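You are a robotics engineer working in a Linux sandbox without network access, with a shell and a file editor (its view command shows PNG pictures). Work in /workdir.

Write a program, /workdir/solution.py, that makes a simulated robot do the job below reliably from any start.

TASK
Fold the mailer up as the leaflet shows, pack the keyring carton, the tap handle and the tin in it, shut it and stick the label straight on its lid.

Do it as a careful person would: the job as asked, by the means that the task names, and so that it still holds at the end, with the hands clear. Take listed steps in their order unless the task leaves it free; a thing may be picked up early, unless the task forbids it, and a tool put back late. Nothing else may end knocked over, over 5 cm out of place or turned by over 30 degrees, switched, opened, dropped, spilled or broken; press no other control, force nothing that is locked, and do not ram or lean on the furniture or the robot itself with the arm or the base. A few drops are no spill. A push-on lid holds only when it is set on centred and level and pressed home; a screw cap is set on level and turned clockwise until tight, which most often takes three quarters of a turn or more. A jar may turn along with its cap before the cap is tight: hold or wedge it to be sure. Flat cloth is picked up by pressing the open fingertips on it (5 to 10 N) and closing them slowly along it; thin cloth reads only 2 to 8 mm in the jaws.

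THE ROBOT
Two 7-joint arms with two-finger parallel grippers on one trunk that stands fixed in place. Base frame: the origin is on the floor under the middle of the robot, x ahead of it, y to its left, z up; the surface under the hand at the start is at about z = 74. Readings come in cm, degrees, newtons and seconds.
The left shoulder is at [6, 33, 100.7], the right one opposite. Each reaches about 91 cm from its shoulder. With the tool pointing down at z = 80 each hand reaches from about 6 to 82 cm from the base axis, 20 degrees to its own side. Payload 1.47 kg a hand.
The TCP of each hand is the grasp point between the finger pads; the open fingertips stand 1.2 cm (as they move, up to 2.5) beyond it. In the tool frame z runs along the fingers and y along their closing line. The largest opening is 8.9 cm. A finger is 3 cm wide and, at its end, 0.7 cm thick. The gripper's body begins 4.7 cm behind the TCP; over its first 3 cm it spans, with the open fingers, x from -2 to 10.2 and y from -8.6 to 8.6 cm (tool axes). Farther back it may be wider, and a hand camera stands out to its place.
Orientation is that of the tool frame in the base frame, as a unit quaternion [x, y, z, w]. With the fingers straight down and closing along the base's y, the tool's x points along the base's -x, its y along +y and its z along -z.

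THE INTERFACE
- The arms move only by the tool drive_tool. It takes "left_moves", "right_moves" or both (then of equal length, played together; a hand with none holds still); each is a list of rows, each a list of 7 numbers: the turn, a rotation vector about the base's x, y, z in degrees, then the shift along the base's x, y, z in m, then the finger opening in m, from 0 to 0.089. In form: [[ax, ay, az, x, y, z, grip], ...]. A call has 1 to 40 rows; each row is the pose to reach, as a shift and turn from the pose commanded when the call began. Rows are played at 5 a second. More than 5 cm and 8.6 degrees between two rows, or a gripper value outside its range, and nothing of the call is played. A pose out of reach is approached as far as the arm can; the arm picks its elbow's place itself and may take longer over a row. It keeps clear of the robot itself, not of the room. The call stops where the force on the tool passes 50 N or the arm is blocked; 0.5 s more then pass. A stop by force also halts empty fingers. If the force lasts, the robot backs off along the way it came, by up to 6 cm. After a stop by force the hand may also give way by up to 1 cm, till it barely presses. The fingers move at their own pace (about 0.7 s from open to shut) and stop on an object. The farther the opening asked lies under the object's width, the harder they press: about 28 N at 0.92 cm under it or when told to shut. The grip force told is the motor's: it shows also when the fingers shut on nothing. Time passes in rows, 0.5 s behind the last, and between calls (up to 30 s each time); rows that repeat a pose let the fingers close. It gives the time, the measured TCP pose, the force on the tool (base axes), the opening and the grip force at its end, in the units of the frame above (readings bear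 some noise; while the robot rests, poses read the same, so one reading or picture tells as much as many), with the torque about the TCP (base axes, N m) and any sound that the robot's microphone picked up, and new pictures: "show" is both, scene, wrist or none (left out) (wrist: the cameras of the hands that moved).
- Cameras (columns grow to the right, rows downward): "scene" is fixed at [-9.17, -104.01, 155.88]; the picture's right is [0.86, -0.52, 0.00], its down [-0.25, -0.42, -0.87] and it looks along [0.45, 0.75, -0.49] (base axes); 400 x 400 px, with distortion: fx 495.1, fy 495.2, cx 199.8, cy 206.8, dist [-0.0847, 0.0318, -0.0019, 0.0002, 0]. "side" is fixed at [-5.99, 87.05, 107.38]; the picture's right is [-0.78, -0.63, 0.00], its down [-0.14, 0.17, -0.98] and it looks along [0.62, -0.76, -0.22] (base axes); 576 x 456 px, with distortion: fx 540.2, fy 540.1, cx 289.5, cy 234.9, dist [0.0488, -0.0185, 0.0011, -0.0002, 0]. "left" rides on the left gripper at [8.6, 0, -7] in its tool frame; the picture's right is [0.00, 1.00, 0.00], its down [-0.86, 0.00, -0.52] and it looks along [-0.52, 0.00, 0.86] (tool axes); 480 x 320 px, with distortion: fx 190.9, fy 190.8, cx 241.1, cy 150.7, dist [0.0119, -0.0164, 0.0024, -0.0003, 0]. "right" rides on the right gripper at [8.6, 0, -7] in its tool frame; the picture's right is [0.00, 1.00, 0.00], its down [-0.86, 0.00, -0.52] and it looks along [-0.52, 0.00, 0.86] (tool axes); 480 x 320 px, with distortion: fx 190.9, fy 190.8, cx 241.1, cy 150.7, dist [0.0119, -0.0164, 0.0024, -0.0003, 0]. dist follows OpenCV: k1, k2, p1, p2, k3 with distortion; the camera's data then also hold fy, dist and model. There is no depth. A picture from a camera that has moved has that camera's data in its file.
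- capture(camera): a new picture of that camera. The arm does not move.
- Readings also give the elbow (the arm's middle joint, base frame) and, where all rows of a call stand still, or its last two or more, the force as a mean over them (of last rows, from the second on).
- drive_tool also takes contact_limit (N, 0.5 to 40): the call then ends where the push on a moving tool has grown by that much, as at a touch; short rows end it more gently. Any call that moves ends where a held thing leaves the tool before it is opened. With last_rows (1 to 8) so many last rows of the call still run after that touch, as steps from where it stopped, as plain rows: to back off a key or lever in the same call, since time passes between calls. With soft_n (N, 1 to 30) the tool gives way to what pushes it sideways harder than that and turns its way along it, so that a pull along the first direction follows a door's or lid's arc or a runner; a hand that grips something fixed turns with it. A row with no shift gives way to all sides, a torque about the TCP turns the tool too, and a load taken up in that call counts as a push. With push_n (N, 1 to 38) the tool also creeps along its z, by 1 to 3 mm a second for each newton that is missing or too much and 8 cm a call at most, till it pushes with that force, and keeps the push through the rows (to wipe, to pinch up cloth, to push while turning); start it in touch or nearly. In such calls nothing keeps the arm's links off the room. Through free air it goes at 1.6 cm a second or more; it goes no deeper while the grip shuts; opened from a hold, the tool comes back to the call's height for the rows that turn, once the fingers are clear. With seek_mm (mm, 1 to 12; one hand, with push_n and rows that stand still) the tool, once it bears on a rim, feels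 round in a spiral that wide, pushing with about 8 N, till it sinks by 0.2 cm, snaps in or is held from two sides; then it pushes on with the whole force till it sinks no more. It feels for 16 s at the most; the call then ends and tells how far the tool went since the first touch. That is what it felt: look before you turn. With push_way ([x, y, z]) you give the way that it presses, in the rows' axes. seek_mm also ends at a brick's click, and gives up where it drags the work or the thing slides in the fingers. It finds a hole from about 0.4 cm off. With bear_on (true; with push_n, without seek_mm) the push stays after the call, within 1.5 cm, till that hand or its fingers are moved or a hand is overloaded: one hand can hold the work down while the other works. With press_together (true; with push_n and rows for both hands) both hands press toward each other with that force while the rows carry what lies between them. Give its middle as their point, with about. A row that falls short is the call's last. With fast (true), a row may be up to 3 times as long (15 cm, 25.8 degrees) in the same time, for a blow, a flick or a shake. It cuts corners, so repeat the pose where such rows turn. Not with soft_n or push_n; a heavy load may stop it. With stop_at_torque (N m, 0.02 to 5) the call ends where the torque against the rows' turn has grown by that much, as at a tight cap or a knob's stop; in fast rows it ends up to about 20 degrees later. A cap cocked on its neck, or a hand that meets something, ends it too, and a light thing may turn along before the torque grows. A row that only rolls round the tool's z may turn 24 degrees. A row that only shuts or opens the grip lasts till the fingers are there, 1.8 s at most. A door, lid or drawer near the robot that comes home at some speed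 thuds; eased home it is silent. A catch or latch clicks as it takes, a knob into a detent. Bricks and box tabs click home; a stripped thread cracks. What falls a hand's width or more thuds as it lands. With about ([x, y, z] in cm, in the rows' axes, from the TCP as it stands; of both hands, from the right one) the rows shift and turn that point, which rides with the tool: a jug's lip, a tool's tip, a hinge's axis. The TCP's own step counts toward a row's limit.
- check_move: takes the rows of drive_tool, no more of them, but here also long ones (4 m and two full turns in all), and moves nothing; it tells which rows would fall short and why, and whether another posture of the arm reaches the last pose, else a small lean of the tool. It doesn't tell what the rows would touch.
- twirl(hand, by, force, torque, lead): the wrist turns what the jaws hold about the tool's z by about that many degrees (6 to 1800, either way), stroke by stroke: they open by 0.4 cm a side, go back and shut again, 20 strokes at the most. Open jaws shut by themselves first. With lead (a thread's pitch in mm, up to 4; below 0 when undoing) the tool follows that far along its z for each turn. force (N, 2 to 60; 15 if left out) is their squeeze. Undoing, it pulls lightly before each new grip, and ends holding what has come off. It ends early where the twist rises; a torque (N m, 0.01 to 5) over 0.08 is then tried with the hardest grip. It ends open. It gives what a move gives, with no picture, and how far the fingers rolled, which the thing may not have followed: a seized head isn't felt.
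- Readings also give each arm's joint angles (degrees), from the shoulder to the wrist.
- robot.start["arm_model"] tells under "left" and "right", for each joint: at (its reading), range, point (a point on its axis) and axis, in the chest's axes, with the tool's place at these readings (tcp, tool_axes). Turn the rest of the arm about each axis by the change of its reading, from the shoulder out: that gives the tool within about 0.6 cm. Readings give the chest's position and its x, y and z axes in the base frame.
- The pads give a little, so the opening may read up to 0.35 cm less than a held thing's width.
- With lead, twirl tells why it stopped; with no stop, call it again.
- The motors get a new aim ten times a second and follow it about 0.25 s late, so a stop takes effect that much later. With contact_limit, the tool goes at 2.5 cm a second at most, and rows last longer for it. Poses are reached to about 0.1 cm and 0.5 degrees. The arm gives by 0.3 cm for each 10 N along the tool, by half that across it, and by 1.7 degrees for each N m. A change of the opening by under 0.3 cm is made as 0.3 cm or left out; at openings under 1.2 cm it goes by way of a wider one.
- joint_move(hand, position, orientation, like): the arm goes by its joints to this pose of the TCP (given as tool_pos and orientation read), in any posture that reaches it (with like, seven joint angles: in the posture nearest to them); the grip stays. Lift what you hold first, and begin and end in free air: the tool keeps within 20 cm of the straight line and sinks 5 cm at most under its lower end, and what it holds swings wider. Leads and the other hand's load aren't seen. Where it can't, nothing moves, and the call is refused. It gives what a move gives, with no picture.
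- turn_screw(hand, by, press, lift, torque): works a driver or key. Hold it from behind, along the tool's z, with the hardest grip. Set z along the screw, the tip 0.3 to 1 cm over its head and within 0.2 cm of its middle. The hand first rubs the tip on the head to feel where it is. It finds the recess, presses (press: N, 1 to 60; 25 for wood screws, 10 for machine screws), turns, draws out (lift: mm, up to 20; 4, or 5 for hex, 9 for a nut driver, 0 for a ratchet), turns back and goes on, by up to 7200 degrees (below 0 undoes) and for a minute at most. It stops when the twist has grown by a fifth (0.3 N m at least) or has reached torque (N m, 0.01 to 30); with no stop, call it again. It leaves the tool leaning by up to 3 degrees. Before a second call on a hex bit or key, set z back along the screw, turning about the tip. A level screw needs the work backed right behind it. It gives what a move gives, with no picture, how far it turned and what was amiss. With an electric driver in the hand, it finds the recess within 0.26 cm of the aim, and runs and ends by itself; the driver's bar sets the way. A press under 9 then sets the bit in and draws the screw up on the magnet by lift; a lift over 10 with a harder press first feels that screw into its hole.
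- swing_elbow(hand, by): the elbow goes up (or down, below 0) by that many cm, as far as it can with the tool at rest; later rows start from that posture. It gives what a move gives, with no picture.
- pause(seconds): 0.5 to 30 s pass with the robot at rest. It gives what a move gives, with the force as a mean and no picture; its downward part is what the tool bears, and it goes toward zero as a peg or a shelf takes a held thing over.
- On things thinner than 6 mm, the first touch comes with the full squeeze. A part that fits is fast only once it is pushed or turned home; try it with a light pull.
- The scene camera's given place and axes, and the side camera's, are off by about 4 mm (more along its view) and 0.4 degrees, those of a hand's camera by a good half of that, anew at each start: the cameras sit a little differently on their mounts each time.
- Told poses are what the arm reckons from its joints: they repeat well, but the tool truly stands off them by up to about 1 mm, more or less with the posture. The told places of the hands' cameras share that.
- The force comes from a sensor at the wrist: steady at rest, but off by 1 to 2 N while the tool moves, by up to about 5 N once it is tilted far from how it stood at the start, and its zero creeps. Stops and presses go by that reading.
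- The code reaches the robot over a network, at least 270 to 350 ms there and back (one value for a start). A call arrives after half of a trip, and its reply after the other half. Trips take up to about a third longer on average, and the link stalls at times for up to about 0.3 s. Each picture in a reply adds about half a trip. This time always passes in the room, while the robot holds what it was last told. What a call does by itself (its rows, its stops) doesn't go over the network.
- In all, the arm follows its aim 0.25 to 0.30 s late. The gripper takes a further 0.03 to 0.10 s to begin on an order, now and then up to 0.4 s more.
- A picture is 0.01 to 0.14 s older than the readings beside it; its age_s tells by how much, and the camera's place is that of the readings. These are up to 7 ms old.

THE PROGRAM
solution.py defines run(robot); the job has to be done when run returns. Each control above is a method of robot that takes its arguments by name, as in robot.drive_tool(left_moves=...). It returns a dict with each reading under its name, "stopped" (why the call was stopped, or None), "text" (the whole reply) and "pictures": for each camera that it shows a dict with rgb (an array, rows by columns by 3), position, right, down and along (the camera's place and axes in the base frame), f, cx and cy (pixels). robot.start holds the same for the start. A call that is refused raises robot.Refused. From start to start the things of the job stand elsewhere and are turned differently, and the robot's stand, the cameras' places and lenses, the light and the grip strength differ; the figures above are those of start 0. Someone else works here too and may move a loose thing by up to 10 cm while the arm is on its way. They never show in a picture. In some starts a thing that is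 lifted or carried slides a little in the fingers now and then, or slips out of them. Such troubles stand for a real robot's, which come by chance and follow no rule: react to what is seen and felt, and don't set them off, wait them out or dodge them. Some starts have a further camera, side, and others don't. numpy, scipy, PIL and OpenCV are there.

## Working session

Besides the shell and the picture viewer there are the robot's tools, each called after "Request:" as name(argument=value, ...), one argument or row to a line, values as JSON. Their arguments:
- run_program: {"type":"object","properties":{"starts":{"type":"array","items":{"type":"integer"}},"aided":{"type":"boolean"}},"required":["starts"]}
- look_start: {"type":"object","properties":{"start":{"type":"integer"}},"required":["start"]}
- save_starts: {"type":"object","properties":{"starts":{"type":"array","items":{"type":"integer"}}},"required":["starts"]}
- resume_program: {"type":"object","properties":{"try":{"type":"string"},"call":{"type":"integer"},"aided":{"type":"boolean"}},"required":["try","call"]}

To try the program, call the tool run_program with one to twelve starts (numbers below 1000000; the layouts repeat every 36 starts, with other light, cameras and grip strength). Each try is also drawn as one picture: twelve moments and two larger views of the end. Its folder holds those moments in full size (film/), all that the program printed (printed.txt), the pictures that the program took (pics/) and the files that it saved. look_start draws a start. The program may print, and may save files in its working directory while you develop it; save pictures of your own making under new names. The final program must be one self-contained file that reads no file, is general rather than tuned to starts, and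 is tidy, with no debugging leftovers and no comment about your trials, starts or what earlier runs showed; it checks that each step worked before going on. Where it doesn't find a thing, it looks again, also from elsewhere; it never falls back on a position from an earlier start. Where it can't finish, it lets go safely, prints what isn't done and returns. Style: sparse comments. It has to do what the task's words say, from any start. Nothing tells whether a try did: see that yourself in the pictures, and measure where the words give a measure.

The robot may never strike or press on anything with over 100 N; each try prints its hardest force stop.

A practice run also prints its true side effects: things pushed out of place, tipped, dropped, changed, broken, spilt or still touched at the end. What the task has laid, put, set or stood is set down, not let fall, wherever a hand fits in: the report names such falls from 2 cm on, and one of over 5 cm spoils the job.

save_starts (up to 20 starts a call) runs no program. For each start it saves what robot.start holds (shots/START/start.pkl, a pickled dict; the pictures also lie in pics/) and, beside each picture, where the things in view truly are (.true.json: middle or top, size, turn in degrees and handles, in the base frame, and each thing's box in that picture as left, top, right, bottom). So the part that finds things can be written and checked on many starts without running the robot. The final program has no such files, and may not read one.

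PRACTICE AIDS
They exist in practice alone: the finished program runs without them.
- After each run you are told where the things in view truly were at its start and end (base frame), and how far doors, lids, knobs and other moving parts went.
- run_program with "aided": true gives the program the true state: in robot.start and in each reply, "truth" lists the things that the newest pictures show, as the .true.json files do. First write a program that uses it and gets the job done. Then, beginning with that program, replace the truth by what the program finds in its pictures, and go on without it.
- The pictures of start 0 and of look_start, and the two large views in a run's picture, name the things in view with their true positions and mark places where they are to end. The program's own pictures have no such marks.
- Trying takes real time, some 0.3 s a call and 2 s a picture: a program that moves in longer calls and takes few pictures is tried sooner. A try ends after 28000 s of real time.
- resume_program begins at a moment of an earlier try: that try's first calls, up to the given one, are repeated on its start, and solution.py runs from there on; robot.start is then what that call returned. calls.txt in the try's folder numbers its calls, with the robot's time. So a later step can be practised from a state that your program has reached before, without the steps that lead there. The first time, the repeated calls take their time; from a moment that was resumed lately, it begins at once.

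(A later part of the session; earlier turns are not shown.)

```bash
cd /workdir && sed -n 520,900p solution.py
```

```text
        self.cuts = cv2.GaussianBlur(cv2.dilate(np.clip(brown / 0.1 - 0.5, 0, 1), np.ones((5, 5))), (0, 0), 1.2)

    def project(self, points, change=0):
        mount = self.mount + change
        d = ((points - self.eye) @ self.axes.T - mount[:3]) @ Rot.from_rotvec(np.radians(mount[3:])).as_matrix()
        x, y = (d[..., k] / np.maximum(d[..., 2], 0.1) for k in (0, 1))
        k1, k2, p1, p2, k3 = self.lens
        r2 = np.minimum(x * x + y * y, 2.6)
        bent = 1 + r2 * (k1 + r2 * (k2 + r2 * k3))
        x, y = np.clip(x, -9, 9), np.clip(y, -9, 9)
        return np.stack([x * bent + 2 * p1 * x * y + p2 * (r2 + 2 * x * x),
                         y * bent + 2 * p2 * x * y + p1 * (r2 + 2 * y * y)], -1) * self.focal + self.middle

    def silhouette(self, faces):
        pixels, mask = np.round(16 * self.project(np.concatenate(faces))).astype(np.int32), np.zeros(self.green.shape, np.uint8)
        for face in np.split(pixels, np.cumsum([len(face) for face in faces[:-1]])):
            cv2.fillPoly(mask, [face], 1, shift=4)
        return mask

    def shows(self, points):
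        pixels = self.project(points)
        inside = ((pixels > 2) & (pixels < np.array(self.robot.shape[::-1]) - 3)).all(-1)
        return inside & (lookup(self.robot, pixels) > norm(points - self.eye) + 2)

    def across(self, points, along, outward):
        """The pixels of edge points, and the outward direction across the edge in the picture."""
        pixels = self.project(points)
        normal = (self.project(points + 0.1 * along) - pixels)[:, ::-1] * [1, -1]
        normal *= np.sign(np.sum(normal * (self.project(points + 0.1 * outward) - pixels), 1))[:, None]
        return pixels, normal / np.maximum(norm(normal), 1e-9)[:, None]

    def steps(self, image, inside, pixels, normal, reach):
        """Where within reach the image falls most steeply going outward, and by how much."""
        way = np.arange(-reach - 2, reach + 2.01, 0.5)
        line = pixels[:, None] + way[:, None] * normal[:, None]
        values, held = lookup(image, line), lookup(inside, line)
        fall = values[:, :-4] - values[:, 4:]
        a, b, c = fall[:, :-2], fall[:, 1:-1], fall[:, 2:]
        peak = np.maximum(b, 0) * (b >= a) * (b >= c) * (held[:, :-6] > 0.5)
        place = way[3:-3] + 0.25 * (c - a) / np.maximum(2 * b - a - c, 1e-3)
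        best = np.arange(len(peak)), (peak * np.exp(-0.5 * (way[3:-3] / reach) ** 2)).argmax(1)
        return np.clip(place[best], -reach - 1, reach + 1), peak[best]


def refine(views, edges, chosen, contrast, start, spread, reaches, calibrate=False):
    """Fits a shape's state to the edges in the views; with calibrate, the cameras' mounts too.

    Returns the state, its standard errors and the share of the edge points that were found in their place.
    """
    free, state = np.flatnonzero(spread), start.astype(float)
    mounts = {view.name: view.mount for view in views} if calibrate else {}
    prior = 1 / np.concatenate([spread[free]] + [np.repeat([0.22, 0.22] if name in HAND.values() else [0.5, 0.4], 3) for name in mounts])
    for reach in reaches:
        normal_matrix, found = np.diag(prior ** 2), []
        gradient = prior ** 2 * np.concatenate([(start - state)[free]] + [-mount for mount in mounts.values()])
        for view in views:
            points, along, outward = edges(state, view.eye)
            keep = chosen(state, view.eye) & view.shows(points)
            if keep.sum() < 5:
                continue
            points = points[keep]
            pixels, normal = view.across(points, along[keep], outward[keep])
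            span = max(1.5, round(2 * reach * view.focal[0] / np.median(norm(points - view.eye))) / 2)
            miss, fall = view.steps(*contrast(view), pixels, normal, span)
            moved = [view.project(edges(state + 0.01 * np.eye(len(state))[k], view.eye)[0][keep]) for k in free]
            moved += [view.project(points, 0.01 * (name == view.name) * row) for name in mounts for row in np.eye(6)]
            J = np.sum((np.array(moved) - pixels) * normal, 2).T / 0.01
            slack = max(0.6, span / 3)
            weight = np.clip(fall / 12 - 0.4, 0, 1) / (1 + (miss / slack) ** 2) / (4 * slack ** 2)
            normal_matrix += J.T @ (weight[:, None] * J)
            gradient += J.T @ (weight * miss)
            found += list((fall > 6) & (np.abs(miss) < 1.3))
        change = np.linalg.solve(normal_matrix, gradient)
        state[free] += change[:len(free)]
        for mount, part in zip(mounts.values(), change[len(free):].reshape(-1, 6)):
            mount += part
    errors = np.zeros(len(state))
    errors[free] = np.sqrt(np.diag(np.linalg.inv(normal_matrix)))[:len(free)]
    return state, errors, np.mean(found) if len(found) > 20 else 0


@dataclass(eq=False)
class Item:
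    name: str
    outline: list
    width: float
    squeeze: float
    thick: float
    period: int  # the turn after which it looks the same
    hue: tuple
    pitch: int  # of the hand that holds it
    u: float  # its place and turn in the box
    turn: int


CARTON = Item('keyring carton', rectangle(-4.25, 4.25, -2.5, 2.5), 5.0, 1, 1.7, 180, (0, 3, 1.5), 8, 0.45, 0)
TIN = Item('tin', [2.7 * ray(a) for a in range(0, 360, 15)], 5.4, 1, 1.8, 0, (-6, -3, 0), 8, -0.3, 0)
HANDLE = Item('tap handle', mirrored([(-6.45, 0.85), (-4.3, 0.85), (-4.3, 1.05), (6.45, 1.45)]), 2.6, 1.6, 1.8, 360, (8, 0, 0), 0, -0.5, 90)
ITEMS = CARTON, TIN, HANDLE
LABEL, LABEL_Z = rectangle(-2.2, 2.2, -4.45, 4.45), TABLE + 7.55
FEEDER = rectangle(0.2, 12, -6, 6)
CARD_HUE = np.array([0.67, 1, 0.74])
HUES = np.array([[1, 0, 1 / 3], [-1, 1, 1 / 3], [0, -1, 1 / 3]])


def around(point, radius, cell): return Plan(point[:2] - radius, (2 * radius, 2 * radius), cell)
def placed(outline, frame): return frame.at(np.c_[outline, np.zeros(len(outline))])[:, :2]


def match(plan, layers, yaws, z):
    """The frame at which the sum over the layers (image, outlines, from gap, to gap) of the image's mean in that band is highest."""
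    best = -np.inf, None
    radius = plan.cell * np.ceil(max(norm(np.concatenate(outlines)).max() + far for _, outlines, _, far in layers) / plan.cell + 1)
    patch = Plan((-radius, -radius), (2 * radius + 1e-6,) * 2, plan.cell)
    for yaw in yaws:
        score = 0
        for image, outlines, near, far in layers:
            gaps = patch.gaps([placed(outline, Frame((0, 0), yaw)) for outline in outlines])
            band = ((gaps > near) & (gaps <= far)).astype(np.float32)
            score = score + cv2.filter2D(image.astype(np.float32), -1, band / band.sum(), borderType=cv2.BORDER_REPLICATE)
        if score.max() > best[0]:
            best = score.max(), Frame(plan.corner + plan.cell * np.array(np.unravel_index(score.argmax(), score.shape)), yaw, z)
    return best


def whiteness(view):
    white = cv2.morphologyEx(view.rgb.min(2), cv2.MORPH_CLOSE, np.ones((5, 5)))
    return white, np.ones_like(white)


class Eyes:
    def __init__(self, arms):
        self.arms, self.mailer, self.mounts = arms, Mailer(), {}
        self.casts = {name: colour_cast(picture['rgb']) for name, picture in arms.robot.start['pictures'].items()}

    def take(self, name):
        return self.view(name, self.arms.robot.capture(camera=name)['pictures'][name])

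    def view(self, name, picture):
        self.casts[name] = max(colour_cast(picture['rgb']), self.casts.get(name, (0, 1)), key=lambda cast: cast[0])
        return View(name, picture, self.mounts.setdefault(name, np.zeros(6)), self.casts[name][1], robot_solids(self.arms))

    def search(self, views, state, span, yaws):
        """The mailer's state with the place and yaw, among those near, at which its outline has green within and none without."""
        steps = np.arange(-span, span + 0.1, 1.2)
        shifts = np.array([(x, y, 0) for x in steps for y in steps])
        best = -np.inf, state
        for yaw in yaws:
            trial, score = np.r_[state[:2], yaw, state[3:]], np.zeros(len(shifts))
            for view in views:
                keep = np.flatnonzero(self.mailer.telling(trial, view.eye)[0])[::3]
                points, _, outward = (part[keep] for part in self.mailer.edges(trial, view.eye))
                inner, outer = (lookup(view.green, view.project(points + gap * outward + shifts[:, None])) for gap in (-1.1, 1.1))
                score += (inner - outer).sum(1)
            if score.max() > best[0]:
                best = score.max(), trial + np.pad(shifts[score.argmax()], (0, len(state) - 3))
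        return best[1]

    def fit(self, views, state, spread, reaches=(1.2, 0.8, 0.5, 0.3, 0.3), calibrate=False):
        return refine(views, self.mailer.edges, lambda *at: np.any(self.mailer.telling(*at), 0),
                      lambda view: (view.tint, view.green), state, spread, reaches, calibrate)

    def agreement(self, views, state):
        """How well a state explains the green in the views, and the brown cut edges on it; about in cm2."""
        faces, score = self.mailer.faces(state), 0
        for view in views:
            mask = view.silhouette(faces)
            score += cv2.mean(view.votes, mask)[0] * cv2.countNonZero(mask) * view.scale
            points = self.mailer.edges(state, view.eye)[0]
            points = points[self.mailer.telling(state, view.eye)[1] & view.shows(points)]
            score += np.sum(lookup(view.cuts, view.project(points)) - 0.3) if len(points) else 0
        return score

    def quality(self, views, state):
        """How much greener the views are just within the state's silhouette than just outside it; 1 at best."""
        faces, bands = self.mailer.faces(state), ([0], [0])
        for view in views:
            mask = view.silhouette(faces) * 2.0 - 1
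            for band, side in zip(bands, (1, -1)):
                depth = cv2.distanceTransform((side * mask > 0).astype(np.uint8), cv2.DIST_L2, 3)
                band += list(view.green[(depth > 2) & (depth < 7) & (view.robot > 900)])
        return np.mean(bands[0]) - np.mean(bands[1])

    def scan(self, views, state, before, names):
        """Tries each of the named creases at all angles; without a sign to the contrary it stays as it was before."""
        for name in names:
            angles = np.r_[before[SLOT[name]], state[SLOT[name]], np.arange(-45, 81 if name == 'flap' else 111, 5)]
            trials = np.tile(state, (len(angles), 1))
            trials[:, SLOT[name]] = angles
            scores = [self.agreement(views, trial) for trial in trials]
            state = trials[np.argmax(scores - 0.02 * np.abs(trials[:, SLOT[name]] - before[SLOT[name]]))]
        return state

    def track(self, views, before, expected):
        """The mailer's state after a move that should have brought creases to the expected angles, or None."""
        guess = before.copy()
        guess[[SLOT[name] for name in expected]] = list(expected.values())
        tray = min(guess[SLOT['inner', s]] for s in HAND) > 70
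        doubt = np.array([1.5, 1.5, 5] + [8 if name in expected else 1 if tray and name in WALLS else 3 for name in CREASES])

        def best(states): return max(states, key=partial(self.agreement, views))
        def fitted(state): return self.fit(views, state, doubt, (1.5, 1, 0.6, 0.4, 0.3))[0]
        starts, names = [guess, before][:1 + bool(expected)], list(expected)
        for _ in range(2):
            state = fitted(self.scan(views, best(map(fitted, starts)), before, names))
            if self.quality(views, state) > 0.55:
                return state
            starts = [self.search(views, start, 12, start[2] + np.arange(-40, 41, 5)) for start in starts] + [state]
            names += [name for name in ('back', 'lid', 'front') if name not in names]

    def green_map(self, views, plan):
        """Where the table is green in the pictures that show it."""
        points = plan.points(TABLE)
        shown = [view.shows(points) for view in views]
        return sum(lookup(view.green, view.project(points)) * k for view, k in zip(views, shown)) > 0.6 * sum(shown)

    def find_blank(self, views):
        """The flat blank's state, or None."""
        plan = Plan((15, -60), (80, 120), 0.5)
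        green = cv2.morphologyEx(self.green_map(views, plan).astype(np.uint8), cv2.MORPH_OPEN, np.ones((9, 9)))
        count, _, stats, middles = cv2.connectedComponentsWithStats(green)
        if count < 2:
            return None
        middle = plan.corner + plan.cell * middles[1 + stats[1:, cv2.CC_STAT_AREA].argmax()][::-1]
        state = self.search(views[-2:], np.r_[middle, np.zeros(1 + len(CREASES))], 9.6, range(0, 360, 6))
        state, _, found = self.fit(views, state, np.r_[3, 3, 6, np.zeros(len(CREASES))], (2, 1.5, 1, 0.5, 0.3, 0.3), True)
        return state if found > 0.6 else None

    def table_edge(self, views):
        """The x at which the warm colour of the table begins."""
        plan, rise = Plan((15, -45), (45, 90), 0.25), 0
        points = plan.points(TABLE)
        for view in views:
            pixels = view.project(points)
            r, _, b = np.moveaxis(lookup(view.rgb, pixels), -1, 0)
            warm, clear = (r - b) / (r + b + 30), view.shows(points) & (lookup(view.green, pixels) < 0.1)
            rise = rise + (np.clip(warm[4:] - warm[:-4], -0.08, 0.08) * (clear[4:] & clear[:-4])).sum(1)
        return plan.corner[0] + plan.cell * (2 + np.convolve(rise, np.ones(3), 'same').argmax())

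    def table_end(self, view, edge):
        """The y up to which the table is seen to go on to the left."""
        plan = Plan((edge - 10, 25), (40, 55), 0.5)
        points = plan.points(TABLE)
        r, _, b = np.moveaxis(lookup(view.rgb, view.project(points)), -1, 0)
        warm, shown, (x, y, _) = (r - b) / (r + b + 30), view.shows(points), np.moveaxis(points, -1, 0)
        floor, table = np.median(warm[shown & (x < edge - 2)]), np.percentile(warm[shown & (x > edge + 1) & (y < 45)], 65)
        votes = np.where(warm > (floor + table) / 2, 2, -1) * (shown & (x > edge + 1) & (lookup(view.green, view.project(points)) < 0.1))
        return y[0, np.cumsum(votes.sum(0)).argmax()]

    def table_colour(self, view, edge):
        points = Plan((edge + 2, -55), (38, 110), 1.0).points(TABLE)
        pixels = view.project(points[view.shows(points)])
        colours = np.log(lookup(view.rgb, pixels[lookup(view.green, pixels) < 0.1]) + 10)
        if len(colours) < 50:
            return None
        warmth = colours[:, 0] - colours[:, 2]
        return np.median(colours[np.abs(warmth - np.percentile(warmth, 75)) < 0.1], 0)

    def unlike_table(self, view, points, edge, cell):
        """How each point's colour differs from that of the table about it: in two hues and in brightness."""
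        colour = self.table_colour(view, edge)
        if colour is None:
            return np.zeros(points.shape), np.zeros(points.shape[:2], bool)
        shown = view.shows(points)
        seen = lookup(view.rgb, view.project(points))
        glare = 8 * np.maximum(seen[..., 1:2] - 247, 0)
        off = (np.log(seen + glare + 10) - colour) @ HUES
        plain = (shown & (norm(off[..., :2] * [1.5, 1]) < 0.1) & (np.abs(off[..., 2]) < 0.6)).astype(float)
        def smooth(image): return cv2.GaussianBlur(image, (0, 0), 4 / cell)
        return off - smooth(off * plain[..., None]) / (smooth(plain)[..., None] + 0.01), shown

    def find_item(self, item, view, plan, edge, state, label, others=()):
        """(score, frame) of the place in the plan that looks most like the item."""
        points = plan.points(TABLE + 1.1)
        off, shown = self.unlike_table(view, points, edge, plan.cell)
        odd = np.clip(np.maximum(norm(off[..., :2] * [1.5, 1]) / 0.12, np.maximum(off[..., 2] / 0.14, -off[..., 2] / 0.5)) - 0.4, 0, 1)
        hue = np.clip(off @ item.hue, 0, 1)
        card = np.isfinite(self.mailer.depths(state, view.eye, points[::2, ::2].reshape(-1, 3)).min(1))
        card = cv2.resize(card.reshape(points[::2, ::2].shape[:2]).astype(np.uint8), plan.shape[::-1]) > 0
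        odd[card & (lookup(view.green, view.project(points)) > 0.2)] = 0
        shown &= (norm(points[..., :2] - label.at([5, 0, 0])[:2]) > 13) & (plan.gaps(others) > 0.5)
        layers = [(np.where(shown, odd * (0.6 + 0.4 * hue), 0.3), [item.outline], -9, 0), (-np.where(shown, odd, 0.3), [item.outline], 0.4, 1.7)]
        return match(plan, layers, np.arange(0, item.period or 1, 9), TABLE)

    def fit_item(self, item, view, frame):
        """The item's frame, fitted to its silhouette, and the share of that which was found."""
        flat, outward = rim(item.outline, 0.35)

        def edges(state, eye):
            F = Frame(state[:2], state[2], frame.o[2])
            points, out = F.at(np.c_[flat, np.zeros(len(flat))]), F.R.apply(np.c_[outward, np.zeros(len(flat))])
            high = np.sum((eye - points) * out, 1) < 0
            return points + np.where(high, item.thick, 0)[:, None] * UP, np.cross(UP, out), out
        start = np.r_[frame.o[:2], frame.yaw]
        points, _, out = edges(start, view.eye)
        ring = (points + 1.2 * out)[view.shows(points + 1.2 * out)]
        if len(ring) < 10:
            return frame, 0
        logs = np.log(view.rgb + 10)
        off = (logs - np.median(lookup(logs, view.project(ring)), 0)) @ HUES
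        odd = np.minimum(np.maximum(norm(off[..., :2] * [1.5, 1]) / 0.12, off[..., 2] / 0.2), 2).astype(np.float32)
        state, _, found = refine([view], edges, lambda *_: True, lambda _: (25 * odd, odd), start, np.array([1.5, 1.5, 15 * bool(item.period)]), (1, 0.7, 0.5, 0.3, 0.3))
        return Frame(state[:2], state[2], frame.o[2]), found

    def held_off(self, item, view, frame, edge):
        """How far along the frame's u the held item's near end lies off its place, and how clearly it shows."""
        toward, shifts = np.sign(frame.local(view.eye)[0]), np.arange(-3.5, 3.55, 0.1)
        points = frame.at([(toward * (np.max(item.outline) + u), v, 0.2) for u in shifts for v in (-0.5, 0, 0.5)]).reshape(-1, 3, 3)
        hue = np.clip(self.unlike_table(view, points, edge, 0.1)[0] @ item.hue, 0, 1).mean(1)
        fall = np.convolve(hue, np.r_[np.full(8, -1), 0, np.full(8, 1)] / 8, 'valid')
        return toward * shifts[8 + fall.argmax()], fall.max()

    def find_leaflet(self, view, plan, known):
        """The distance from the leaflet, which shows by the green of its pictures."""
        green = self.green_map([view], plan) & (plan.gaps(known) > 2.5)
        return plan.distances(cv2.morphologyEx(green.astype(np.uint8), cv2.MORPH_OPEN, np.ones((4, 4))) > 0) - 4

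    def find_label(self, view, plan, edge):
        """(score, frame) of the label, white at the front of its dark grey feeder."""
        points = plan.points(LABEL_Z)
        colour = self.table_colour(view, edge)
        if colour is None:
            return -np.inf, Frame(plan.corner, 0, LABEL_Z)
        below = view.eye + (points - view.eye) * (view.eye[2] - TABLE) / (view.eye[2] - LABEL_Z)
        pixels = view.project(points)
        shown = view.shows(points) & (below[..., 0] > edge - 1) & (lookup(view.green, pixels) < 0.3)
        r, _, b = np.moveaxis(np.log(lookup(view.rgb, pixels) + 10) - colour, -1, 0)
        dark = np.clip(-r / 0.4, 0, 1) * np.clip((b - r) / 0.15, 0, 1) * shown
        white = np.clip((np.log(lookup(whiteness(view)[0], pixels) + 10) - colour[2]) / 0.3, 0, 1) * shown
        layers = [(dark, [rectangle(2.8, 12, -6, 6)], -9, 0), (0.5 * white - 0.7 * dark * (1 - white), [LABEL], -9, 0), (-0.5 * dark, [FEEDER], 0.5, 3)]
        return match(plan, layers, range(-72, 73, 6), LABEL_Z)

    def fit_label(self, view, frame, reaches=(1, 0.7, 0.4, 0.25, 0.25)):
        """The label's frame, fitted to its edges, and the share of them that was found."""
        flat, outward = rim(LABEL, 0.3)
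        keep = (flat[:, 0] < -0.6) | (flat[:, 0] > 1.1)
        def edges(state, _):
            F = Frame(state[:2], state[2], frame.o[2])
            out = F.R.apply(np.c_[outward, np.zeros(len(flat))])
            return F.at(np.c_[flat, np.zeros(len(flat))]), np.cross(UP, out), out
        state, _, found = refine([view], edges, lambda *_: keep, whiteness, np.r_[frame.o[:2], frame.yaw], np.array([1.5, 1.5, 10]), reaches)
        return Frame(state[:2], state[2], frame.o[2]), found


# Each stage below moves hand s of the arms A about the frame B. In a rehearsal the senses read NaN.

def bounded(value, low, high): return float(np.clip(np.nan_to_num(value), low, high))


def press(A, s, at, force, depth=0.67):
    """Presses down with that force; at(h) is the pose at the height h over the surface."""
    A.go(s, [at(6), at(1.5), at(0.6)], dwell=1)
    A.tare(s)
    A.go(s, [at(-depth)], step=0.25, dwell=1)
    felt = A.force(s)[2]
    if felt < 2:
        raise Trouble('there was nothing to press on')
    A.go(s, [A.shifted(s, -UP * bounded((force - felt) * depth / max(felt, 12 * depth), 0.2 - depth, 1))], dwell=1)


def slide(A, paths, force):
    """Presses on a thing with the shut fingers of one hand or both, and takes it along the hands' paths."""
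    for s, path in paths.items():
        away = path[:, :2] - SHOULDER[s]
        F, R = Frame(path[0], bearing(away[0] + away[-1]), path[0, 2]), tool(s, 0, 180, ramp(norm(away).max(), 35, 78, 5, 35))
        press(A, s, lambda h: F.tip([0, 0, h], R, x=-1.5), force, force / 24)
    A.together({s: [A.shifted(s, point - path[0]) for point in (*path[1:], path[-1])] for s, path in paths.items()},
               push_n=force, push_way=[0, 0, -1])
    for s in paths:
        A.go(s, [A.shifted(s, 3.5 * UP)])


def hold_base(A, B, s):
    press(A, s, lambda h: B.tip([0, -s * 0.5, CARD + h], tool(s, 45, 90), 4, x=-1.5), 25)


def hold_side(A, B, s):
    press(A, s, lambda h: B.tip([0, s * 18.5, CARD + h], tool(s, 50, 90), 7, x=-1.5), 25)


def hold_front(A, B, s):
```

```bash
cd /workdir && sed -n 900,1385p solution.py
```

```text
def hold_front(A, B, s):
    def at(d, grip, out=0, down=0): return B.tip([-HALF_U - out, s * (3.3 + d * sin(45)), 5.2 + d * cos(45) - down], tool(s, 45, 90), grip)
    A.go(s, [at(6, 5, 1), at(0, 5, 1), at(0, 2, 0.2), at(0, 0)], dwell=3)
    if not_within(A.opening(s), 0.12, 1):
        raise Trouble('the front wall is not between the fingers')
    A.go(s, [at(0, 0, 0, 0.5)], dwell=1)


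def hold_wall(A, B, s):
    """The fingers are nearly shut before they come level with the packed things."""
    def at(d, grip, out=0): return B.tip([-1.6 - out, s * 8.98, 4.7 + d], tool(s, 0, 0, 20), grip)
    A.go(s, [at(6, 4, 1), at(3.5, 4), at(1.6, 4), at(1.6, 4), at(1.6, 1.7)], dwell=3)
    A.go(s, [at(0, 1.7), at(0, 0)], step=0.6, dwell=3)
    if not_within(A.opening(s), 0.3, 1.6):
        raise Trouble('the side wall is not between the fingers')
    A.go(s, [at(-0.4, 0)], dwell=1)


def pry(A, B, s, spot, way, along, R, grip, push, lift):
    """One finger raises the card's edge by friction, then the other, still low, takes it over.

    Returns the hand's tilt and pose(shift, lean, yaw) for the low finger, the shift counted from the edge as it lay.
    """
    spot, way, along = (np.array([*p, 0.0]) for p in (spot, way, along))
    span, forward = grip + 0.4, B.R.apply(way)
    x, y = np.copysign(1.5, R.apply([1, 0, 0]) @ way), np.copysign(span / 2, -R.apply([0, 1, 0]) @ along)
    tilt, behind = np.degrees(np.arcsin(lift / span)), -way * span * sin(4)

    def pose(shift, lean, yaw=-4):
        turn = Rot.from_rotvec(np.cross(along, way) * np.radians(yaw)) * Rot.from_rotvec(np.cross(along, UP) * np.radians(lean))
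        return B.tip(spot + shift, turn * R, grip, x, y)

    def first(h, gap=0, lean=-1): return pose(behind - way * gap + UP * h, lean, 4)
    A.go(s, [first(4, 0.8), first(1.5, 0.8), first(0.6, 0.8)], dwell=1)
    A.tare(s)
    A.go(s, [first(-0.13, 0.8)], step=0.25, dwell=2)
    sink = bounded((4 - A.force(s)[2]) / 25, -0.15, 0.2)
    for down in (sink, 0, 0):
        A.go(s, [A.shifted(s, -UP * down)], dwell=7, push_n=push + 1, push_way=forward.tolist())
        if not -A.force(s) @ forward < 0.7 * push:
            break
    spot = spot + B.R.inv().apply(A.pose(s)[0] - first(0)[0])
    A.go(s, [first(0.28)], dwell=1)
    spot = spot + way * bounded((push + A.force(s) @ forward) / 17, -0.2, 0.35)
    A.go(s, [first(0.28), first(0.28), first(0.38, 0, tilt)], turn=4)
    A.go(s, [pose(UP * 0.38, tilt, 0), pose(UP * 0.38, tilt)])
    return tilt, pose


def lift_front(A, B, s):
    tilt, pose = pry(A, B, s, (-HALF_U - WALL, s * 2), (1, 0), (0, -s), tool(s), 3.6, 9, 0.8)
    def arc(a, back=0): return pose(np.array([WALL * (1 - cos(a)) + ramp(a, 20, 45, 0.05, -0.2) - back, 0, WALL * sin(a) - 0.4]), tilt)
    A.go(s, [arc(a) for a in range(10, 66, 5)], dwell=2)
    A.go(s, [arc(50, 0.5), arc(35, 0.5), arc(25, 1.5)])


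def lift_back(A, B, s):
    """Raises the back wall by the front edge of the lid's wing."""
    r, slant = 15.28, 18.7
    tilt, pose = pry(A, B, s, (HALF_U + r, s * 9.9), -ray(s * slant), s * ray(90 + s * slant), tool(s, 0, slant), 2.6, 5.5, 0.9)

    def arc(a, back=0):
        shift = np.array([r * (cos(a) - 1) + back, 0, r * sin(a) - 0.5 - ramp(a, 55, 80, 0, 1)])
        return pose(shift, ramp(a, 10, 45, tilt, -45), ramp(a, 10, 60, -4, -slant))
    A.go(s, [arc(a) for a in np.arange(5, 71, 2.5)], dwell=2)
    A.go(s, [arc(a, 0.5) for a in range(60, 29, -10)] + [arc(25, 2)])


def behind_wing(B, s, a, back=0):
    lap = ramp(a, 55, 80, 1.5, 2.5) * cos(45)
    r = 15.2 - lap * (a > 90)
    p = [HALF_U + r * cos(a) + 0.14 * sin(a) + back, s * (10 - lap), r * sin(a) - lap * (a <= 90)]
    return B.tip(p, rz(s * ramp(a, 20, 70, 12, 0)) * tool(s, 45), x=1.5)


def fold_back(A, B, s):
    """A crease keeps little more than half of a bend, so the wall goes nearly flat to stand upright afterwards."""
    def low(a, r=6): return B.tip([HALF_U + r * cos(a) + 0.14 * sin(a), s * 5, 0.44 + r * sin(a) - 0.14 * cos(a)], tool(s, 30), x=1.5)
    start = int(np.clip(B.angles['back'] - 12, 15, 60))
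    A.go(s, [behind_wing(B, s, start, 2)] + [behind_wing(B, s, a) for a in range(start + 3, 133, 5)] + [behind_wing(B, s, 135)])
    A.go(s, [low(133, 10), low(135, 7)] + [low(a) for a in (140, 145, 150, 155, 160, 164, 166, 168, 170, 172)], dwell=30)
    A.go(s, [low(135, 7), low(133, 10)] + [behind_wing(B, s, a) for a in range(130, 69, -10)])


def square_back(A, B, s):
    start = min(B.angles['back'] - 15, 62)
    A.go(s, [behind_wing(B, s, start, 1)] + [behind_wing(B, s, a) for a in np.linspace(start + 2, 99, 8)], dwell=6)
    A.go(s, [behind_wing(B, s, a) for a in (95, 85, 75)] + [behind_wing(B, s, 68, 1)])


def fold_front(A, B, s):
    def at(a, back=0):
        r = WALL - 1.2 * (a > 90)
        p = [-HALF_U - r * cos(a) - 0.14 * sin(a) - back, s * 3, 0.14 + r * sin(a) - 0.14 * cos(a) - 1.2 * (a <= 90)]
        return B.tip(p, tool(s, 0, 0, ramp(a, 90, 130, 0, 10)), x=-1.5)
    A.go(s, [at(15, 1.5)] + [at(a) for a in range(15, 136, 5)], dwell=8)
    A.go(s, [at(a) for a in range(125, 59, -10)] + [at(60, 1.5)])


def fold_back_ear(A, B, s):
    def at(u, v, h, swing, lean): return B.tip([HALF_U + u, s * (EAR_V + v), h], rz(s * swing) * tool(s, lean, 90))
    behind = ramp(B.angles['back ear', s], -35, 10, 4.8, 2.8) + ramp(B.angles['back'], 60, 90, 1.2, 0)
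    A.go(s, [at(behind, 7, 4.6, -8, 54), at(behind, 3.5, 2.1, -8, 54)])
    A.go(s, [at(0, 3.5, 2.1, -8, 54), at(-1.8, 3.2, 2.1, 8, 55), at(-3, 2.6, 2.1, 35, 56), at(-3.7, 1.2, 2.4, 48, 51),
             at(-3.7, -1, 2.6, 54, 49), at(-2.9, -2.8, 2.6, 59, 49), at(-1.3, -3.4, 2.3, 62, 51)], step=1.2, dwell=5)
    A.go(s, [at(-4, -3.4, 3.5, 58, 49), at(-6, -2.5, 6, 50, 47), at(-8, -1, 11, 30, 42)], step=2)


def fold_front_ear(A, B, s):
    def at(u, v, h=2.4): return B.tip([-HALF_U - u, s * (EAR_V + v), h], tool(s, 25, 0, 5))
    A.go(s, [at(5.5, 3.6, 9), at(5.5, 3.6)])
    A.go(s, [at(*p) for p in ((1, 3.6), (-1, 3.3), (-2.6, 2.4), (-3.2, 0.6), (-3.5, -1.2), (-3.6, -2.6), (-3.2, -3.4), (-2.4, -3.5))], step=1.1, dwell=3)
    A.go(s, [at(-3.8, -3.2, 3), at(-4.2, -2.8, 6), at(-4.2, -1.5, 9)], step=2)


def side_point(outer, roll, r=INNER):
    """(out, up) from the side's crease to the underside of its inner wall, r along it."""
    return OUTER * ray(outer) + TOP * ray(outer + min(0.7 * roll, 90)) + r * ray(outer + roll) + 0.14 * ray(outer + roll - 90) + [0, 0.14]


def side_bends(B, s): return B.angles['outer', s], B.angles['top', s] + B.angles['inner', s]
def side_raised(B, s): return side_point(*side_bends(B, s))[1] > 3.2
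def side_rolled(B, s): return min(np.subtract(side_bends(B, s), (25, 75))) > 0


def lift_side(A, B, s):
    full = OUTER + TOP + INNER
    tilt, pose = pry(A, B, s, (1.5, s * (HALF_V + full)), (0, -s), (-1, 0), tool(s, 0, 90), 3.6, 7, 0.8)

    def arc(outer, roll, lean=tilt, yaw=-4):
        out, up = side_point(outer, roll)
        return pose(np.array([0, s * (out - full), up - 0.3]), lean, yaw)
    A.go(s, [arc(*bend) for bend in ((2, 5), (3, 9), (4, 14), (6, 22), (10, 30), (16, 36))], step=0.8)
    A.go(s, [arc(18, 36, -28), arc(18, 36, -28, 0), arc(18, 36, -28, 4)])
    A.go(s, [on_side(B, s, 30, 38, grip=3.6), on_side(B, s, 42, 40, grip=2.5)], step=1.2)


def on_side(B, s, outer, roll, depth=2.5, back=0, grip=0):
    """The fingers reach that deep past the side's edge and push it, later the face. They turn about the corner that touches."""
    out, up = side_point(outer, roll) - [0, depth] if outer + roll < 90 else side_point(outer, roll, INNER - depth)
    R = tool(s, 0, ramp(outer, 47, 90, 93, 0), np.interp(outer, (30, 47, 70, 90), (22, 16, 16, 8)))
    return B.tip([-2.1, s * (HALF_V + out + back), up], R, grip, 1.5, s * (grip / 2 - 0.4))


def roll_side(A, B, s):
    """Stands the outer wall up and lays the inner wall over the box. A side that has sprung back is pushed low, or only its top would bend."""
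    outer, roll, depth, start = 47, 42, 2.5, side_bends(B, s)
    if side_raised(B, s):
        (outer, roll), depth = np.maximum(start, (outer, roll)), np.clip(side_point(*start)[1] - 0.9, depth, 5)
        A.go(s, [on_side(B, s, *start, depth, 2)] + [on_side(B, s, *bend, depth) for bend in np.linspace(start, (outer, roll), 5)], step=1.2)
    A.go(s, [on_side(B, s, a, roll, depth) for a in np.linspace(outer, 90, 6)], step=1.2)
    A.go(s, [on_side(B, s, 90, *place) for place in np.linspace((roll, depth), (94, 2.1), 6)], step=1, dwell=2)
    A.go(s, [side_jaw(B, s, *side_point(90, 82, 4.2), grip) for grip in np.linspace(0, 8.4, 7)], step=1.5, dwell=3)
    if not A.go(s, [side_jaw(B, s, -4.6, 5.5, 8.4), side_jaw(B, s, -4.5, 5.2, 6)], step=0.7, contact_limit=10):
        raise Trouble('the hand came down on the side')


def side_jaw(B, s, v, h, grip, finger=-1, lean=0):
    """The inner (-1) or the outer finger at (v, h) from the side's crease. The hand leans clear of the lid's wing."""
    return B.tip([-0.6, s * (HALF_V + v), h], tool(s, lean, 0, ramp(B.angles['wing', s], 5, 20, 7, 15)), grip, y=s * finger * grip / 2)


def right_side(A, B, s):
    """Stands a rolled side up again that has sprung back. Pressed too soon, its inner wall would catch on the ears."""
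    def at(outer, gap, r, tilt=24): return side_jaw(B, s, *(r * ray(outer) + gap * ray(outer - 90)), 5.2, 1, min(90 - outer + tilt, 56))
    outer = float(np.clip(side_bends(B, s)[0], 35, 90))
    A.go(s, [at(outer, 1, r) for r in (11, 8, 6.5, 5.7)], step=1.5)
    A.go(s, [at(a, 0.25, 5.6) for a in np.linspace(outer, 90, 8)], step=1, dwell=1)
    A.go(s, [at(90, 0.25, 5.6, tilt) for tilt in (16, 8, 0)], turn=4)


def close_side(A, B, s):
    """Pinches the inner wall down against the outer, low, where its tab has to slide over the base."""
    places = (-4.5, 4.8, 5), (-4.3, 4, 4.5), (-3.9, 2.8, 4.1), (-3.4, 1.9, 3.6), (-2.8, 1.4, 3)
    if not A.go(s, [side_jaw(B, s, *place) for place in places], step=0.8, dwell=1, contact_limit=24):
        raise Trouble('the inner wall does not go down')
    A.go(s, [side_jaw(B, s, 0.14, 1.3, grip, 1) for grip in (2.5, 2, 1.5)])
    for _ in range(5):
        A.go(s, [(*side_jaw(B, s, 0.14, 1.3, 1, 1)[:2], 0)], dwell=6)
        if not A.opening(s) > 1.1:
            break
    if A.opening(s) < 0.6:
        raise Trouble('the side is not between the fingers')
    A.go(s, [A.shifted(s, 0, 2.5), A.shifted(s, 0, 2.5), A.shifted(s, UP * 8, 2.5)])


def seat_side(A, B, s):
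    def at(h): return B.tip([-0.6, s * 8.6, h], tool(s, 0, 35))
    A.go(s, [at(9), at(9), at(7.8)])
    A.go(s, [at(6)], step=0.3, dwell=2)
    A.go(s, [A.shifted(s, 3 * UP)])


def over_item(F, item, h, spare=None):
    """The hand holds the item h over the table; with spare, its fingers are that much wider than the item."""
    return *F.tip([0, 0, h + 0.6], tool(1, 0, 0, item.pitch), item.width)[:2], item.width + (spare or -item.squeeze)


def pick_up(A, F, s, item):
    A.go(s, [over_item(F, item, 6, 2), over_item(F, item, 2, 2)])
    if not A.go(s, [over_item(F, item, 0, 2)], step=0.7, contact_limit=6):
        raise Trouble(f'a finger came down on something by the {item.name}')
    A.go(s, [over_item(F, item, 0, 0.3), over_item(F, item, 0)], dwell=3)
    if not_within(A.opening(s) - item.width, 0.4 - item.squeeze, 0.5):
        raise Trouble(f'the {item.name} is not between the fingers')
    A.loaded = True
    A.go(s, [over_item(F, item, 2.5)], step=1.3)


def bring(A, B, s, item, F):
    """Carries the item low over the table to the box's side, and turns it as it is to lie."""
    u, v, _ = B.local(F.o)
    stops = [Frame(B.at([min(u, 16), max(v, 28), 0]), F.yaw), Frame(B.at([0, 28, 0]), F.yaw), Frame(B.at([0, 28, 0]), B.yaw + item.turn)]
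    A.go(s, [over_item(G, item, 2.5) for G in stops], step=2.5, turn=7)


def over_box(B, item, u, v, h, spare=None):
    return *B.tip([item.u + u, v, h + 0.6], tool(1, 0, item.turn, item.pitch or 14), item.width)[:2], item.width + (spare or -item.squeeze)


def stow(A, B, s, item, floor, slid=(0, 0)):
    """Lifts the item over the wall and sets it down on what lies in the box."""
    def at(u, v, *rest): return over_box(B, item, u - slid[0], v - slid[1], *rest)
    A.go(s, [at(-3, 18, 2.8), at(-3, 18, 8.4), at(-0.7, 0, 8.4)], step=2.5)
    for u in (0, 0.6, -0.6):
        A.go(s, [at(u - 0.3, 0, 7.8)])
        A.go(s, [at(u, 0, 5.5), at(u, 0, floor - 0.8)], step=0.6, contact_limit=4)
        if not A.pose(s)[0][2] > at(u, 0, floor + 1)[0][2]:
            break
        A.go(s, [at(u - 0.3, 0, 8.4)])
    else:
        raise Trouble(f'the {item.name} does not go down into the box')
    A.loaded = False
    A.go(s, [A.shifted(s, 0, item.width + 0.5)], dwell=2)
    A.go(s, [at(u - 0.8, 0, floor + 6, 0.5), at(u - 2, 0, floor + 11, 0.5)])


def put_back(A, B, s, item, F):
    u, v, _ = B.local(A.cmd[s][0])
    if abs(v) < 16:
        A.go(s, [over_box(B, item, *p) for p in ((u - item.u, v, 8.4), (-3, 18, 8.4), (-3, 18, 2.8))], step=2.5)
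    A.go(s, [over_item(F, item, 2.5)], step=2.5)
    A.go(s, [over_item(F, item, -0.5)], step=0.6, contact_limit=4)
    A.loaded = False
    A.go(s, [A.shifted(s, 0, item.width + 2)], dwell=2)


def fold_wing(A, B, s):
    def at(u, v, swing, h=11.8): return B.tip([HALF_U + u, s * (8.22 + v), h], rz(s * swing) * tool(s, 48, 90))
    A.go(s, [at(3, 8, -8, 14), at(3, 4.8, -8)])
    A.go(s, [at(0, 4.8, -8), at(-2.5, 4.4, 8), at(-4.2, 3.2, 30), at(-5, 1.2, 45), at(-4.7, -1.5, 55), at(-3.5, -3.4, 62), at(-1.6, -4.3, 66)], step=1.2, dwell=8)
    A.go(s, [at(-4.5, -4, 62), at(-7, -2.5, 55, 13), at(-8, 0, 38, 16)], step=2)


def fold_flap(A, B, s):
    """Takes the upright flap loosely between the fingers, from the side, and rolls it forward."""
    def at(a, grip, out=0):
        r = 3.6 + out * cos(75)
        p = [HALF_U - 0.4 - r * sin(a), s * (4.5 + out * sin(75)), CARD / 2 + WALL + LID + r * cos(a)]
        return B.tip(p, ry(-a) * tool(s, 75, 270), grip)
    A.go(s, [at(0, 5, 5), at(0, 5), at(0, 1.5), at(0, 0.7)], dwell=2)
    A.go(s, [at(a, 0.7) for a in range(8, 97, 8)], dwell=5)
    A.go(s, [at(85, 0.7), at(70, 0.7), at(55, 0.7), at(55, 3), at(55, 3), at(55, 3, 4)])


def lid_point(lid, r, gap=0):
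    """(u, h) of a point r along the lid, on its outer side."""
    return np.array([HALF_U, CARD / 2 + WALL]) + r * ray(90 + lid) + gap * ray(lid)


def limp(B): return B.angles['lid'] > 14


def on_flap(B, s, lid, flap, up=0):
    """The flap's edge lies under the shut fingers at first; later their corner pushes its face."""
    lap = 3.3 if limp(B) else 2.3
    u, h = lid_point(lid, LID) + FLAP * ray(90 + lid + flap) + 0.14 * ray(lid + flap) - lap * ray(90 + max(lid + flap, 94))
    return B.tip([u, -s * 2.6, h + up], tool(s, 12, 0, 4), x=-1.5)


def on_lid(B, s, lid, gap=0, r=5.5):
    u, h = lid_point(lid, r, 0.15 + 0.3 * sin(lid) + gap)
    return B.tip([u, s * ramp(r, 0, 5.5, 2.8, 4.5), h], rz(-s * 14) * tool(s, 55, 0, -18), x=1.5)


def tuck_flap(A, B, s):
    """Hand s bends the flap under while the other lowers the lid. Their pushes cancel, so the box stays in place.

    A lid that was bent before comes down by itself; then the other hand stands behind the box meanwhile.
    """
    lid, flap = B.angles['lid'], B.angles['flap']
    def behind(gap): return on_lid(B, -s, 0, gap, -2.8) if limp(B) else on_lid(B, -s, lid, gap + 0.8)
    A.go(-s, [backed(behind(2.5), 5), behind(2.5), behind(0.3)])
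    A.go(s, [on_flap(B, s, lid, flap, 4), on_flap(B, s, lid, flap, 1.5)], dwell=1)
    A.tare(s)
    bent = min(lid + 10, 48)
    A.go(s, [on_flap(B, s, *bend) for bend in np.linspace((lid, flap), (bent, 106), 7)], step=1.2)
    if norm(A.force(s)) < 1.2:
        raise Trouble('the finger has missed the flap')
    lids = np.linspace(bent, 64, 18)
    rows = {s: [on_flap(B, s, angle, min(106 + 2.4 * k, 128, 179 - angle)) for k, angle in enumerate(lids)]}
    if limp(B):
        A.together(rows)
        A.go(s, [on_flap(B, s, 62, 119, -2.2)], step=0.4)
        A.go(-s, [behind(1.2), on_lid(B, -s, 0, 1.2, 4), on_lid(B, -s, 45, 1.5)], step=3)
        A.go(-s, [on_lid(B, -s, angle) for angle in (50, 57, 64)], step=0.7)
    else:
        A.together(rows | {-s: [on_lid(B, -s, angle, max(1.6 - 0.4 * k, 0)) for k, angle in enumerate(lids)]})
    A.go(s, [A.shifted(s, B.R.apply(d)) for d in ([-1, 0, 0.3], [-2, s, 2], [-5, s * 8, 7])], step=1.5)


def press_lid(A, B, s):
    A.go(s, [on_lid(B, s, angle) for angle in np.linspace(max(B.angles['lid'], 52) + 4, 96, 7)], step=0.6, dwell=5, contact_limit=38)
    A.go(s, [A.shifted(s, 4 * UP)])


def label_grip(F, swing, slope, v=0, h=0, grip=0, u=0):
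    """The right hand lies on its side and holds the label's near right corner."""
    return F.tip([u - 0.1 - 3 * cos(swing), v - 2.6, h], rx(-slope) * rz(-swing) * tool(-1, 90, 180), grip, x=-1.5)


def peel_label(A, F, s, swing):
    def at(*place): return label_grip(F, swing, *place)
    A.go(s, [at(30, -8, 8, 2.4, -8 * sin(swing)), at(14, -6, 1.5, 2.4, -6 * sin(swing)), at(14, 0, 0.1, 2.4)], dwell=1)
    A.go(s, [at(14, 0, 0.1, 1), at(14, 0, 0.1)], dwell=3)
    A.go(s, [at(*p) for p in ((25, 0.1, 0.5), (35, 0.3, 1), (45, 0.7, 1.8), (45, 1.4, 3), (45, 2.2, 4.4), (45, 2.5, 7))], step=0.4, turn=3)
    A.go(s, [at(45, 0, 12, 0, -3)])


def lay_label(A, F, s, swing):
    def at(*place): return label_grip(F, swing, *place)
    A.go(s, [at(45, 1.5, 12), at(45, 1.5, 8)], step=3, turn=6, dwell=2)
    A.go(s, [at(*p) for p in ((45, 1.8, 5.5), (45, 1.4, 4.5), (43, 0.8, 3.2), (40, 0.4, 2.2), (36, 0.2, 1.5), (33, 0.15, 1.1))], step=0.5, dwell=1)


def pin_label(A, F, s):
    A.go(s, [F.tip([0, v, h], tool(s, 40, 270), x=1.5) for v, h in ((6, 5), (2.5, 1.5))])
    A.go(s, [F.tip([0, 2.5, h], tool(s, 40, 270), x=1.5) for h in (0.5, -0.5)], step=1, dwell=2)


def leave_label(A, F, s, swing):
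    def at(*place): return label_grip(F, swing, *place)
    A.go(s, [at(33, 0.42, 1.52, 1.4)], dwell=3)
    A.go(s, [at(33, 0.45 - d, 1.5 + 0.1 * d, 1.4, -0.3 * d) for d in (0.7, 1.5, 3, 6)], step=0.7)


def smooth_label(A, F, s):
    """Presses the label down, from the end that is stuck on to the other."""
    for v in (3.4, 1.7, 0, -1.7, -3.4):
        A.go(s, [F.tip([0, v, h], tool(s), 0) for h in (2.5, 1.2, 0.5, 0.15, -0.2, -0.5, -0.5, -0.5, 2.5)])


ROOM, ABOUT = Plan((10, -70), (100, 140), 0.5), Plan((-35, -55), (90, 110), 0.5)
PIVOT = 3.5


def carried(points, poses):
    """The points of a thing at each of the poses (x, y, yaw)."""
    c, s = cos(poses[..., 2:]), sin(poses[..., 2:])
    u, v = np.array(points, float).T
    return np.stack([poses[..., :1] + c * u - s * v, poses[..., 1:2] + s * u + c * v], -1)


def seen_from(poses, points):
    """The points in the frames of the poses."""
    c, s = cos(poses[..., 2:]), sin(poses[..., 2:])
    x, y = points[:, 0] - poses[..., :1], points[:, 1] - poses[..., 1:2]
    return np.stack([c * x + s * y, c * y - s * x], -1)


def apart(a, b): return norm(np.r_[a[:2] - b[:2], 0.28 * wrap(a[2] - b[2])])
def lack(value, least): return np.maximum(least - value, 0)
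def grid(*axes): return np.stack(np.meshgrid(*axes, indexing='ij'), -1).reshape(-1, len(axes)).astype(float)


class Layout:
    """Plans where the blank is folded, how it gets there and where the items wait meanwhile."""

    def __init__(self, arms, edge, end, label, leaflet):
        self.edge, self.end, self.leaflet = edge, end, leaflet
        self.fixed = np.minimum(ROOM.gaps([placed(FEEDER, label)]), leaflet)
        self.feeder = np.concatenate([placed(rim(outline, 1.5)[0], label) for outline in (FEEDER, LABEL)])
        points = np.concatenate([rim(outline, 2)[0] for outline in BLANK])
        self.blank = points[ABOUT.read(ABOUT.gaps(BLANK), points) > -1.2]
        self.tall, self.low = {}, {}
        for lead in HAND:
            points = self.hand_points(arms, lead)
            self.tall[lead] = ABOUT.distances(ABOUT.marked(points[points[:, 2] < LABEL_Z]))
            self.low[lead] = np.minimum(ABOUT.distances(ABOUT.marked(points[points[:, 2] < TABLE + 2.6])),
                                        ABOUT.gaps(BLANK + [rectangle(-5, 15, -22, 22)]))

    def hand_points(self, arms, lead):
        """Where the hands pass while folding, if the hand lead raises the back wall."""
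        stages = [(lift_front, lead), (lift_back, lead), (fold_back, lead)]
        stages += [(stage, s) for s in HAND for stage in (hold_side, fold_back_ear, fold_front_ear, lift_side)]
        points = []
        for stage, s in stages:
            for p, R, grip in rehearse(arms, Box(np.zeros(3 + len(CREASES))), s, [stage]):
                for part in hand_solids(grip):
                    points.append(p + R.apply(np.linspace(part[:, None], part[None], 6).reshape(-1, 3)))
        return np.concatenate(points)

    def faults(self, poses, lead, spare):
        """By how much the blank's poses (x, y, yaw) lack the room for the folding, with that much to spare."""
        rests = carried(mirrored([(-5.15, 9.33), (-4.3, 19.5), (-2.7, 25.5)]), poses)[..., 0].min(1) - self.edge
        front = carried([(-13.5, 2 * lead), (-13.5, 6 * lead)], poses)[..., 0] - self.edge
        gaps = [rests, ROOM.read(self.fixed, carried(self.blank, poses)).min(1), poses[:, 0] - 38.5, 55.5 - poses[:, 0],
                ABOUT.read(self.tall[lead], seen_from(poses, self.feeder)).min(1),
                2 * (65.8 - norm(carried([(21.2, 9.9 * lead)], poses)[:, 0] - SHOULDER[lead]))]
        astride = np.minimum(lack(front.min(1), 1 + spare), lack(-front.max(1), 1 + spare))
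        return sum(lack(gap, spare) for gap in gaps) + 0.5 * astride + 0.3 * lack(25, np.abs(wrap(poses[:, 2])))

    def work_places(self, now, items):
        """Poses for the folding, each with the hand that is to raise the back wall; the best first."""
        poses = np.r_[[now], grid(range(40, 55), np.arange(-9, 25, 1.5), range(-25, 26, 5))]
        x, y, yaw = poses.T
        usual = 0.025 * (x - 46) ** 2 + 0.01 * (y - 2) ** 2 + 0.004 * wrap(yaw) ** 2 + 1.5 * (np.arange(len(poses)) > 0)
        costs = []
        for lead in HAND:
            crowded = sum(ABOUT.read(self.low[lead], seen_from(poses, self.outline(item, F))).min(1) < 1.5 for item, F in items.items())
            costs.append(4 * self.faults(poses, lead, 1.5) + 0.7 * self.faults(poses, lead, 3.5) + usual + 0.7 * crowded)
        sides, places = np.unravel_index(np.argsort(costs, axis=None)[:200], np.shape(costs))
        return [(costs[side][k], poses[k], list(HAND)[side]) for side, k in zip(sides, places)]

    def outline(self, item, F): return placed(rim(item.outline, 0.7)[0], F)

    def route(self, now, goal, items):
        """The blank's poses on its way: to a free spot, round there, and on to the goal; as poses of the pivot."""
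        start, end = (np.r_[carried([(PIVOT, 0)], pose)[0], pose[2]] for pose in (now, goal))
        short, routes = wrap(end[2] - start[2]), []
        for turn in (short, short - np.copysign(360, short))[:1 + (abs(short) > 60)]:
            end = np.r_[end[:2], start[2] + turn]
            routes.append(np.linspace(start, end, 37))
            for spot in grid(range(42, 72, 3), range(-15, 28, 3)):
                for early, late in ((0, 1), (1, 1), (0, 0)):
                    a, b = np.r_[spot, start[2] + early * turn], np.r_[spot, start[2] + late * turn]
                    legs = (start, a, b, end) if early != late else (start, (start + a) / 2, a, end)
                    routes.append(np.r_[[start], np.concatenate([np.linspace(p, q, 13)[1:] for p, q in zip(legs, legs[1:])])])
        routes = np.array(routes)
        points, steps = carried(self.blank - [PIVOT, 0], routes), norm(np.diff(routes, axis=1) * [1, 1, 0.25])
        faults = lack(ROOM.read(self.fixed, points).min(2), 2) ** 2 + lack(routes[..., 0], self.edge + 6)
        faults += lack(76, np.maximum(*(norm(routes[..., :2] - shoulder) for shoulder in SHOULDER.values())))
        crowded = sum(ROOM.read(ROOM.gaps([placed(item.outline, F)]), points).min((1, 2)) < 1 for item, F in items.items())
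        return routes[np.argmin((faults[:, 1:] * steps).sum(1) * 3 + steps.sum(1) + 8 * crowded)]

    def next_drag(self, now, goal, lead, route, items):
        """(item, spot) of the next item to be drawn out of the way or nearer to the left arm, or None."""
        def blank(poses): return ROOM.gaps([placed(outline, Frame(pose[:2], pose[2])) for pose in poses for outline in BLANK])
        swept, lying = blank([np.r_[carried([(-PIVOT, 0)], pose)[0], pose[2]] for pose in route]), blank([now])
        taken = np.minimum(swept, ABOUT.read(self.low[lead], seen_from(goal[None], ROOM.points(0)[..., :2].reshape(-1, 2))).reshape(ROOM.shape))
        spots = grid(np.arange(self.edge + 4, 70, 1.5), np.arange(12, min(self.end - 4, 60), 1.5))
        shapes = {item: placed(rim(item.outline, 1)[0], F) - F.o[:2] for item, F in items.items()}

        def faults(item, at, others, spare):
            points, reach = at[..., None, :] + shapes[item], norm(at - SHOULDER[1])
            on_table = np.minimum(points[..., 0] - self.edge, self.end - points[..., 1]).min(-1)
            return (3 * lack(ROOM.read(taken, points).min(-1), 1 + spare) + lack(ROOM.read(others, points).min(-1), 2.3 + spare)
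                    + 2 * lack(ROOM.read(self.leaflet, at), 8 + spare) + lack(64 - 2 * spare, reach)
                    + spare * (0.3 * lack(reach, 36) + 4 * lack(on_table, 2.5)))

        def plan(places, movable):
            """(cost, first drag) of the best drags, one at most for each of the movable items."""
            others = {item: ROOM.gaps([placed(other.outline, F) for other, F in places.items() if other is not item]) for item in movable}
            stays = [[faults(item, places[item].o[:2], others[item], spare) for spare in (0, 1.2)] for item in movable]
            best = sum(cost for need, cost in stays if need > 0.3), None
            for item in movable if best[0] else ():
                F = places[item]
                costs = 0.5 + 0.03 * norm(spots - F.o[:2]) + faults(item, spots, others[item], 1.2)
                near = np.flatnonzero(costs < best[0])
                gaps = ROOM.read(np.minimum(others[item], lying), np.linspace(F.o[:2], spots[near], 16)[..., None, :] + shapes[item]).min(2)
                costs[near] += 8 * lack(gaps.min(0), np.minimum(gaps[0] - 0.4, 1))
                for _ in range(5 if len(movable) > 1 else 1):
                    k = costs.argmin()
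                    if costs[k] < best[0]:
                        rest = plan(places | {item: Frame(spots[k], F.yaw)}, [other for other in movable if other is not item])[0]
                        best = min(best, (costs[k] + rest, (item, spots[k])), key=lambda choice: choice[0])
                    costs[norm(spots - spots[k]) < 6] = np.inf
            return best
        return plan(items, list(items))[1]


def tip_of(pose): return pose[0] + pose[1].apply([0, 0, tip_length(pose[2])])
def turned(pose, like): return Frame((0, 0), 0, 0).tip(tip_of(pose), like[1], like[2])


def overhead(s, point, h=20):
```

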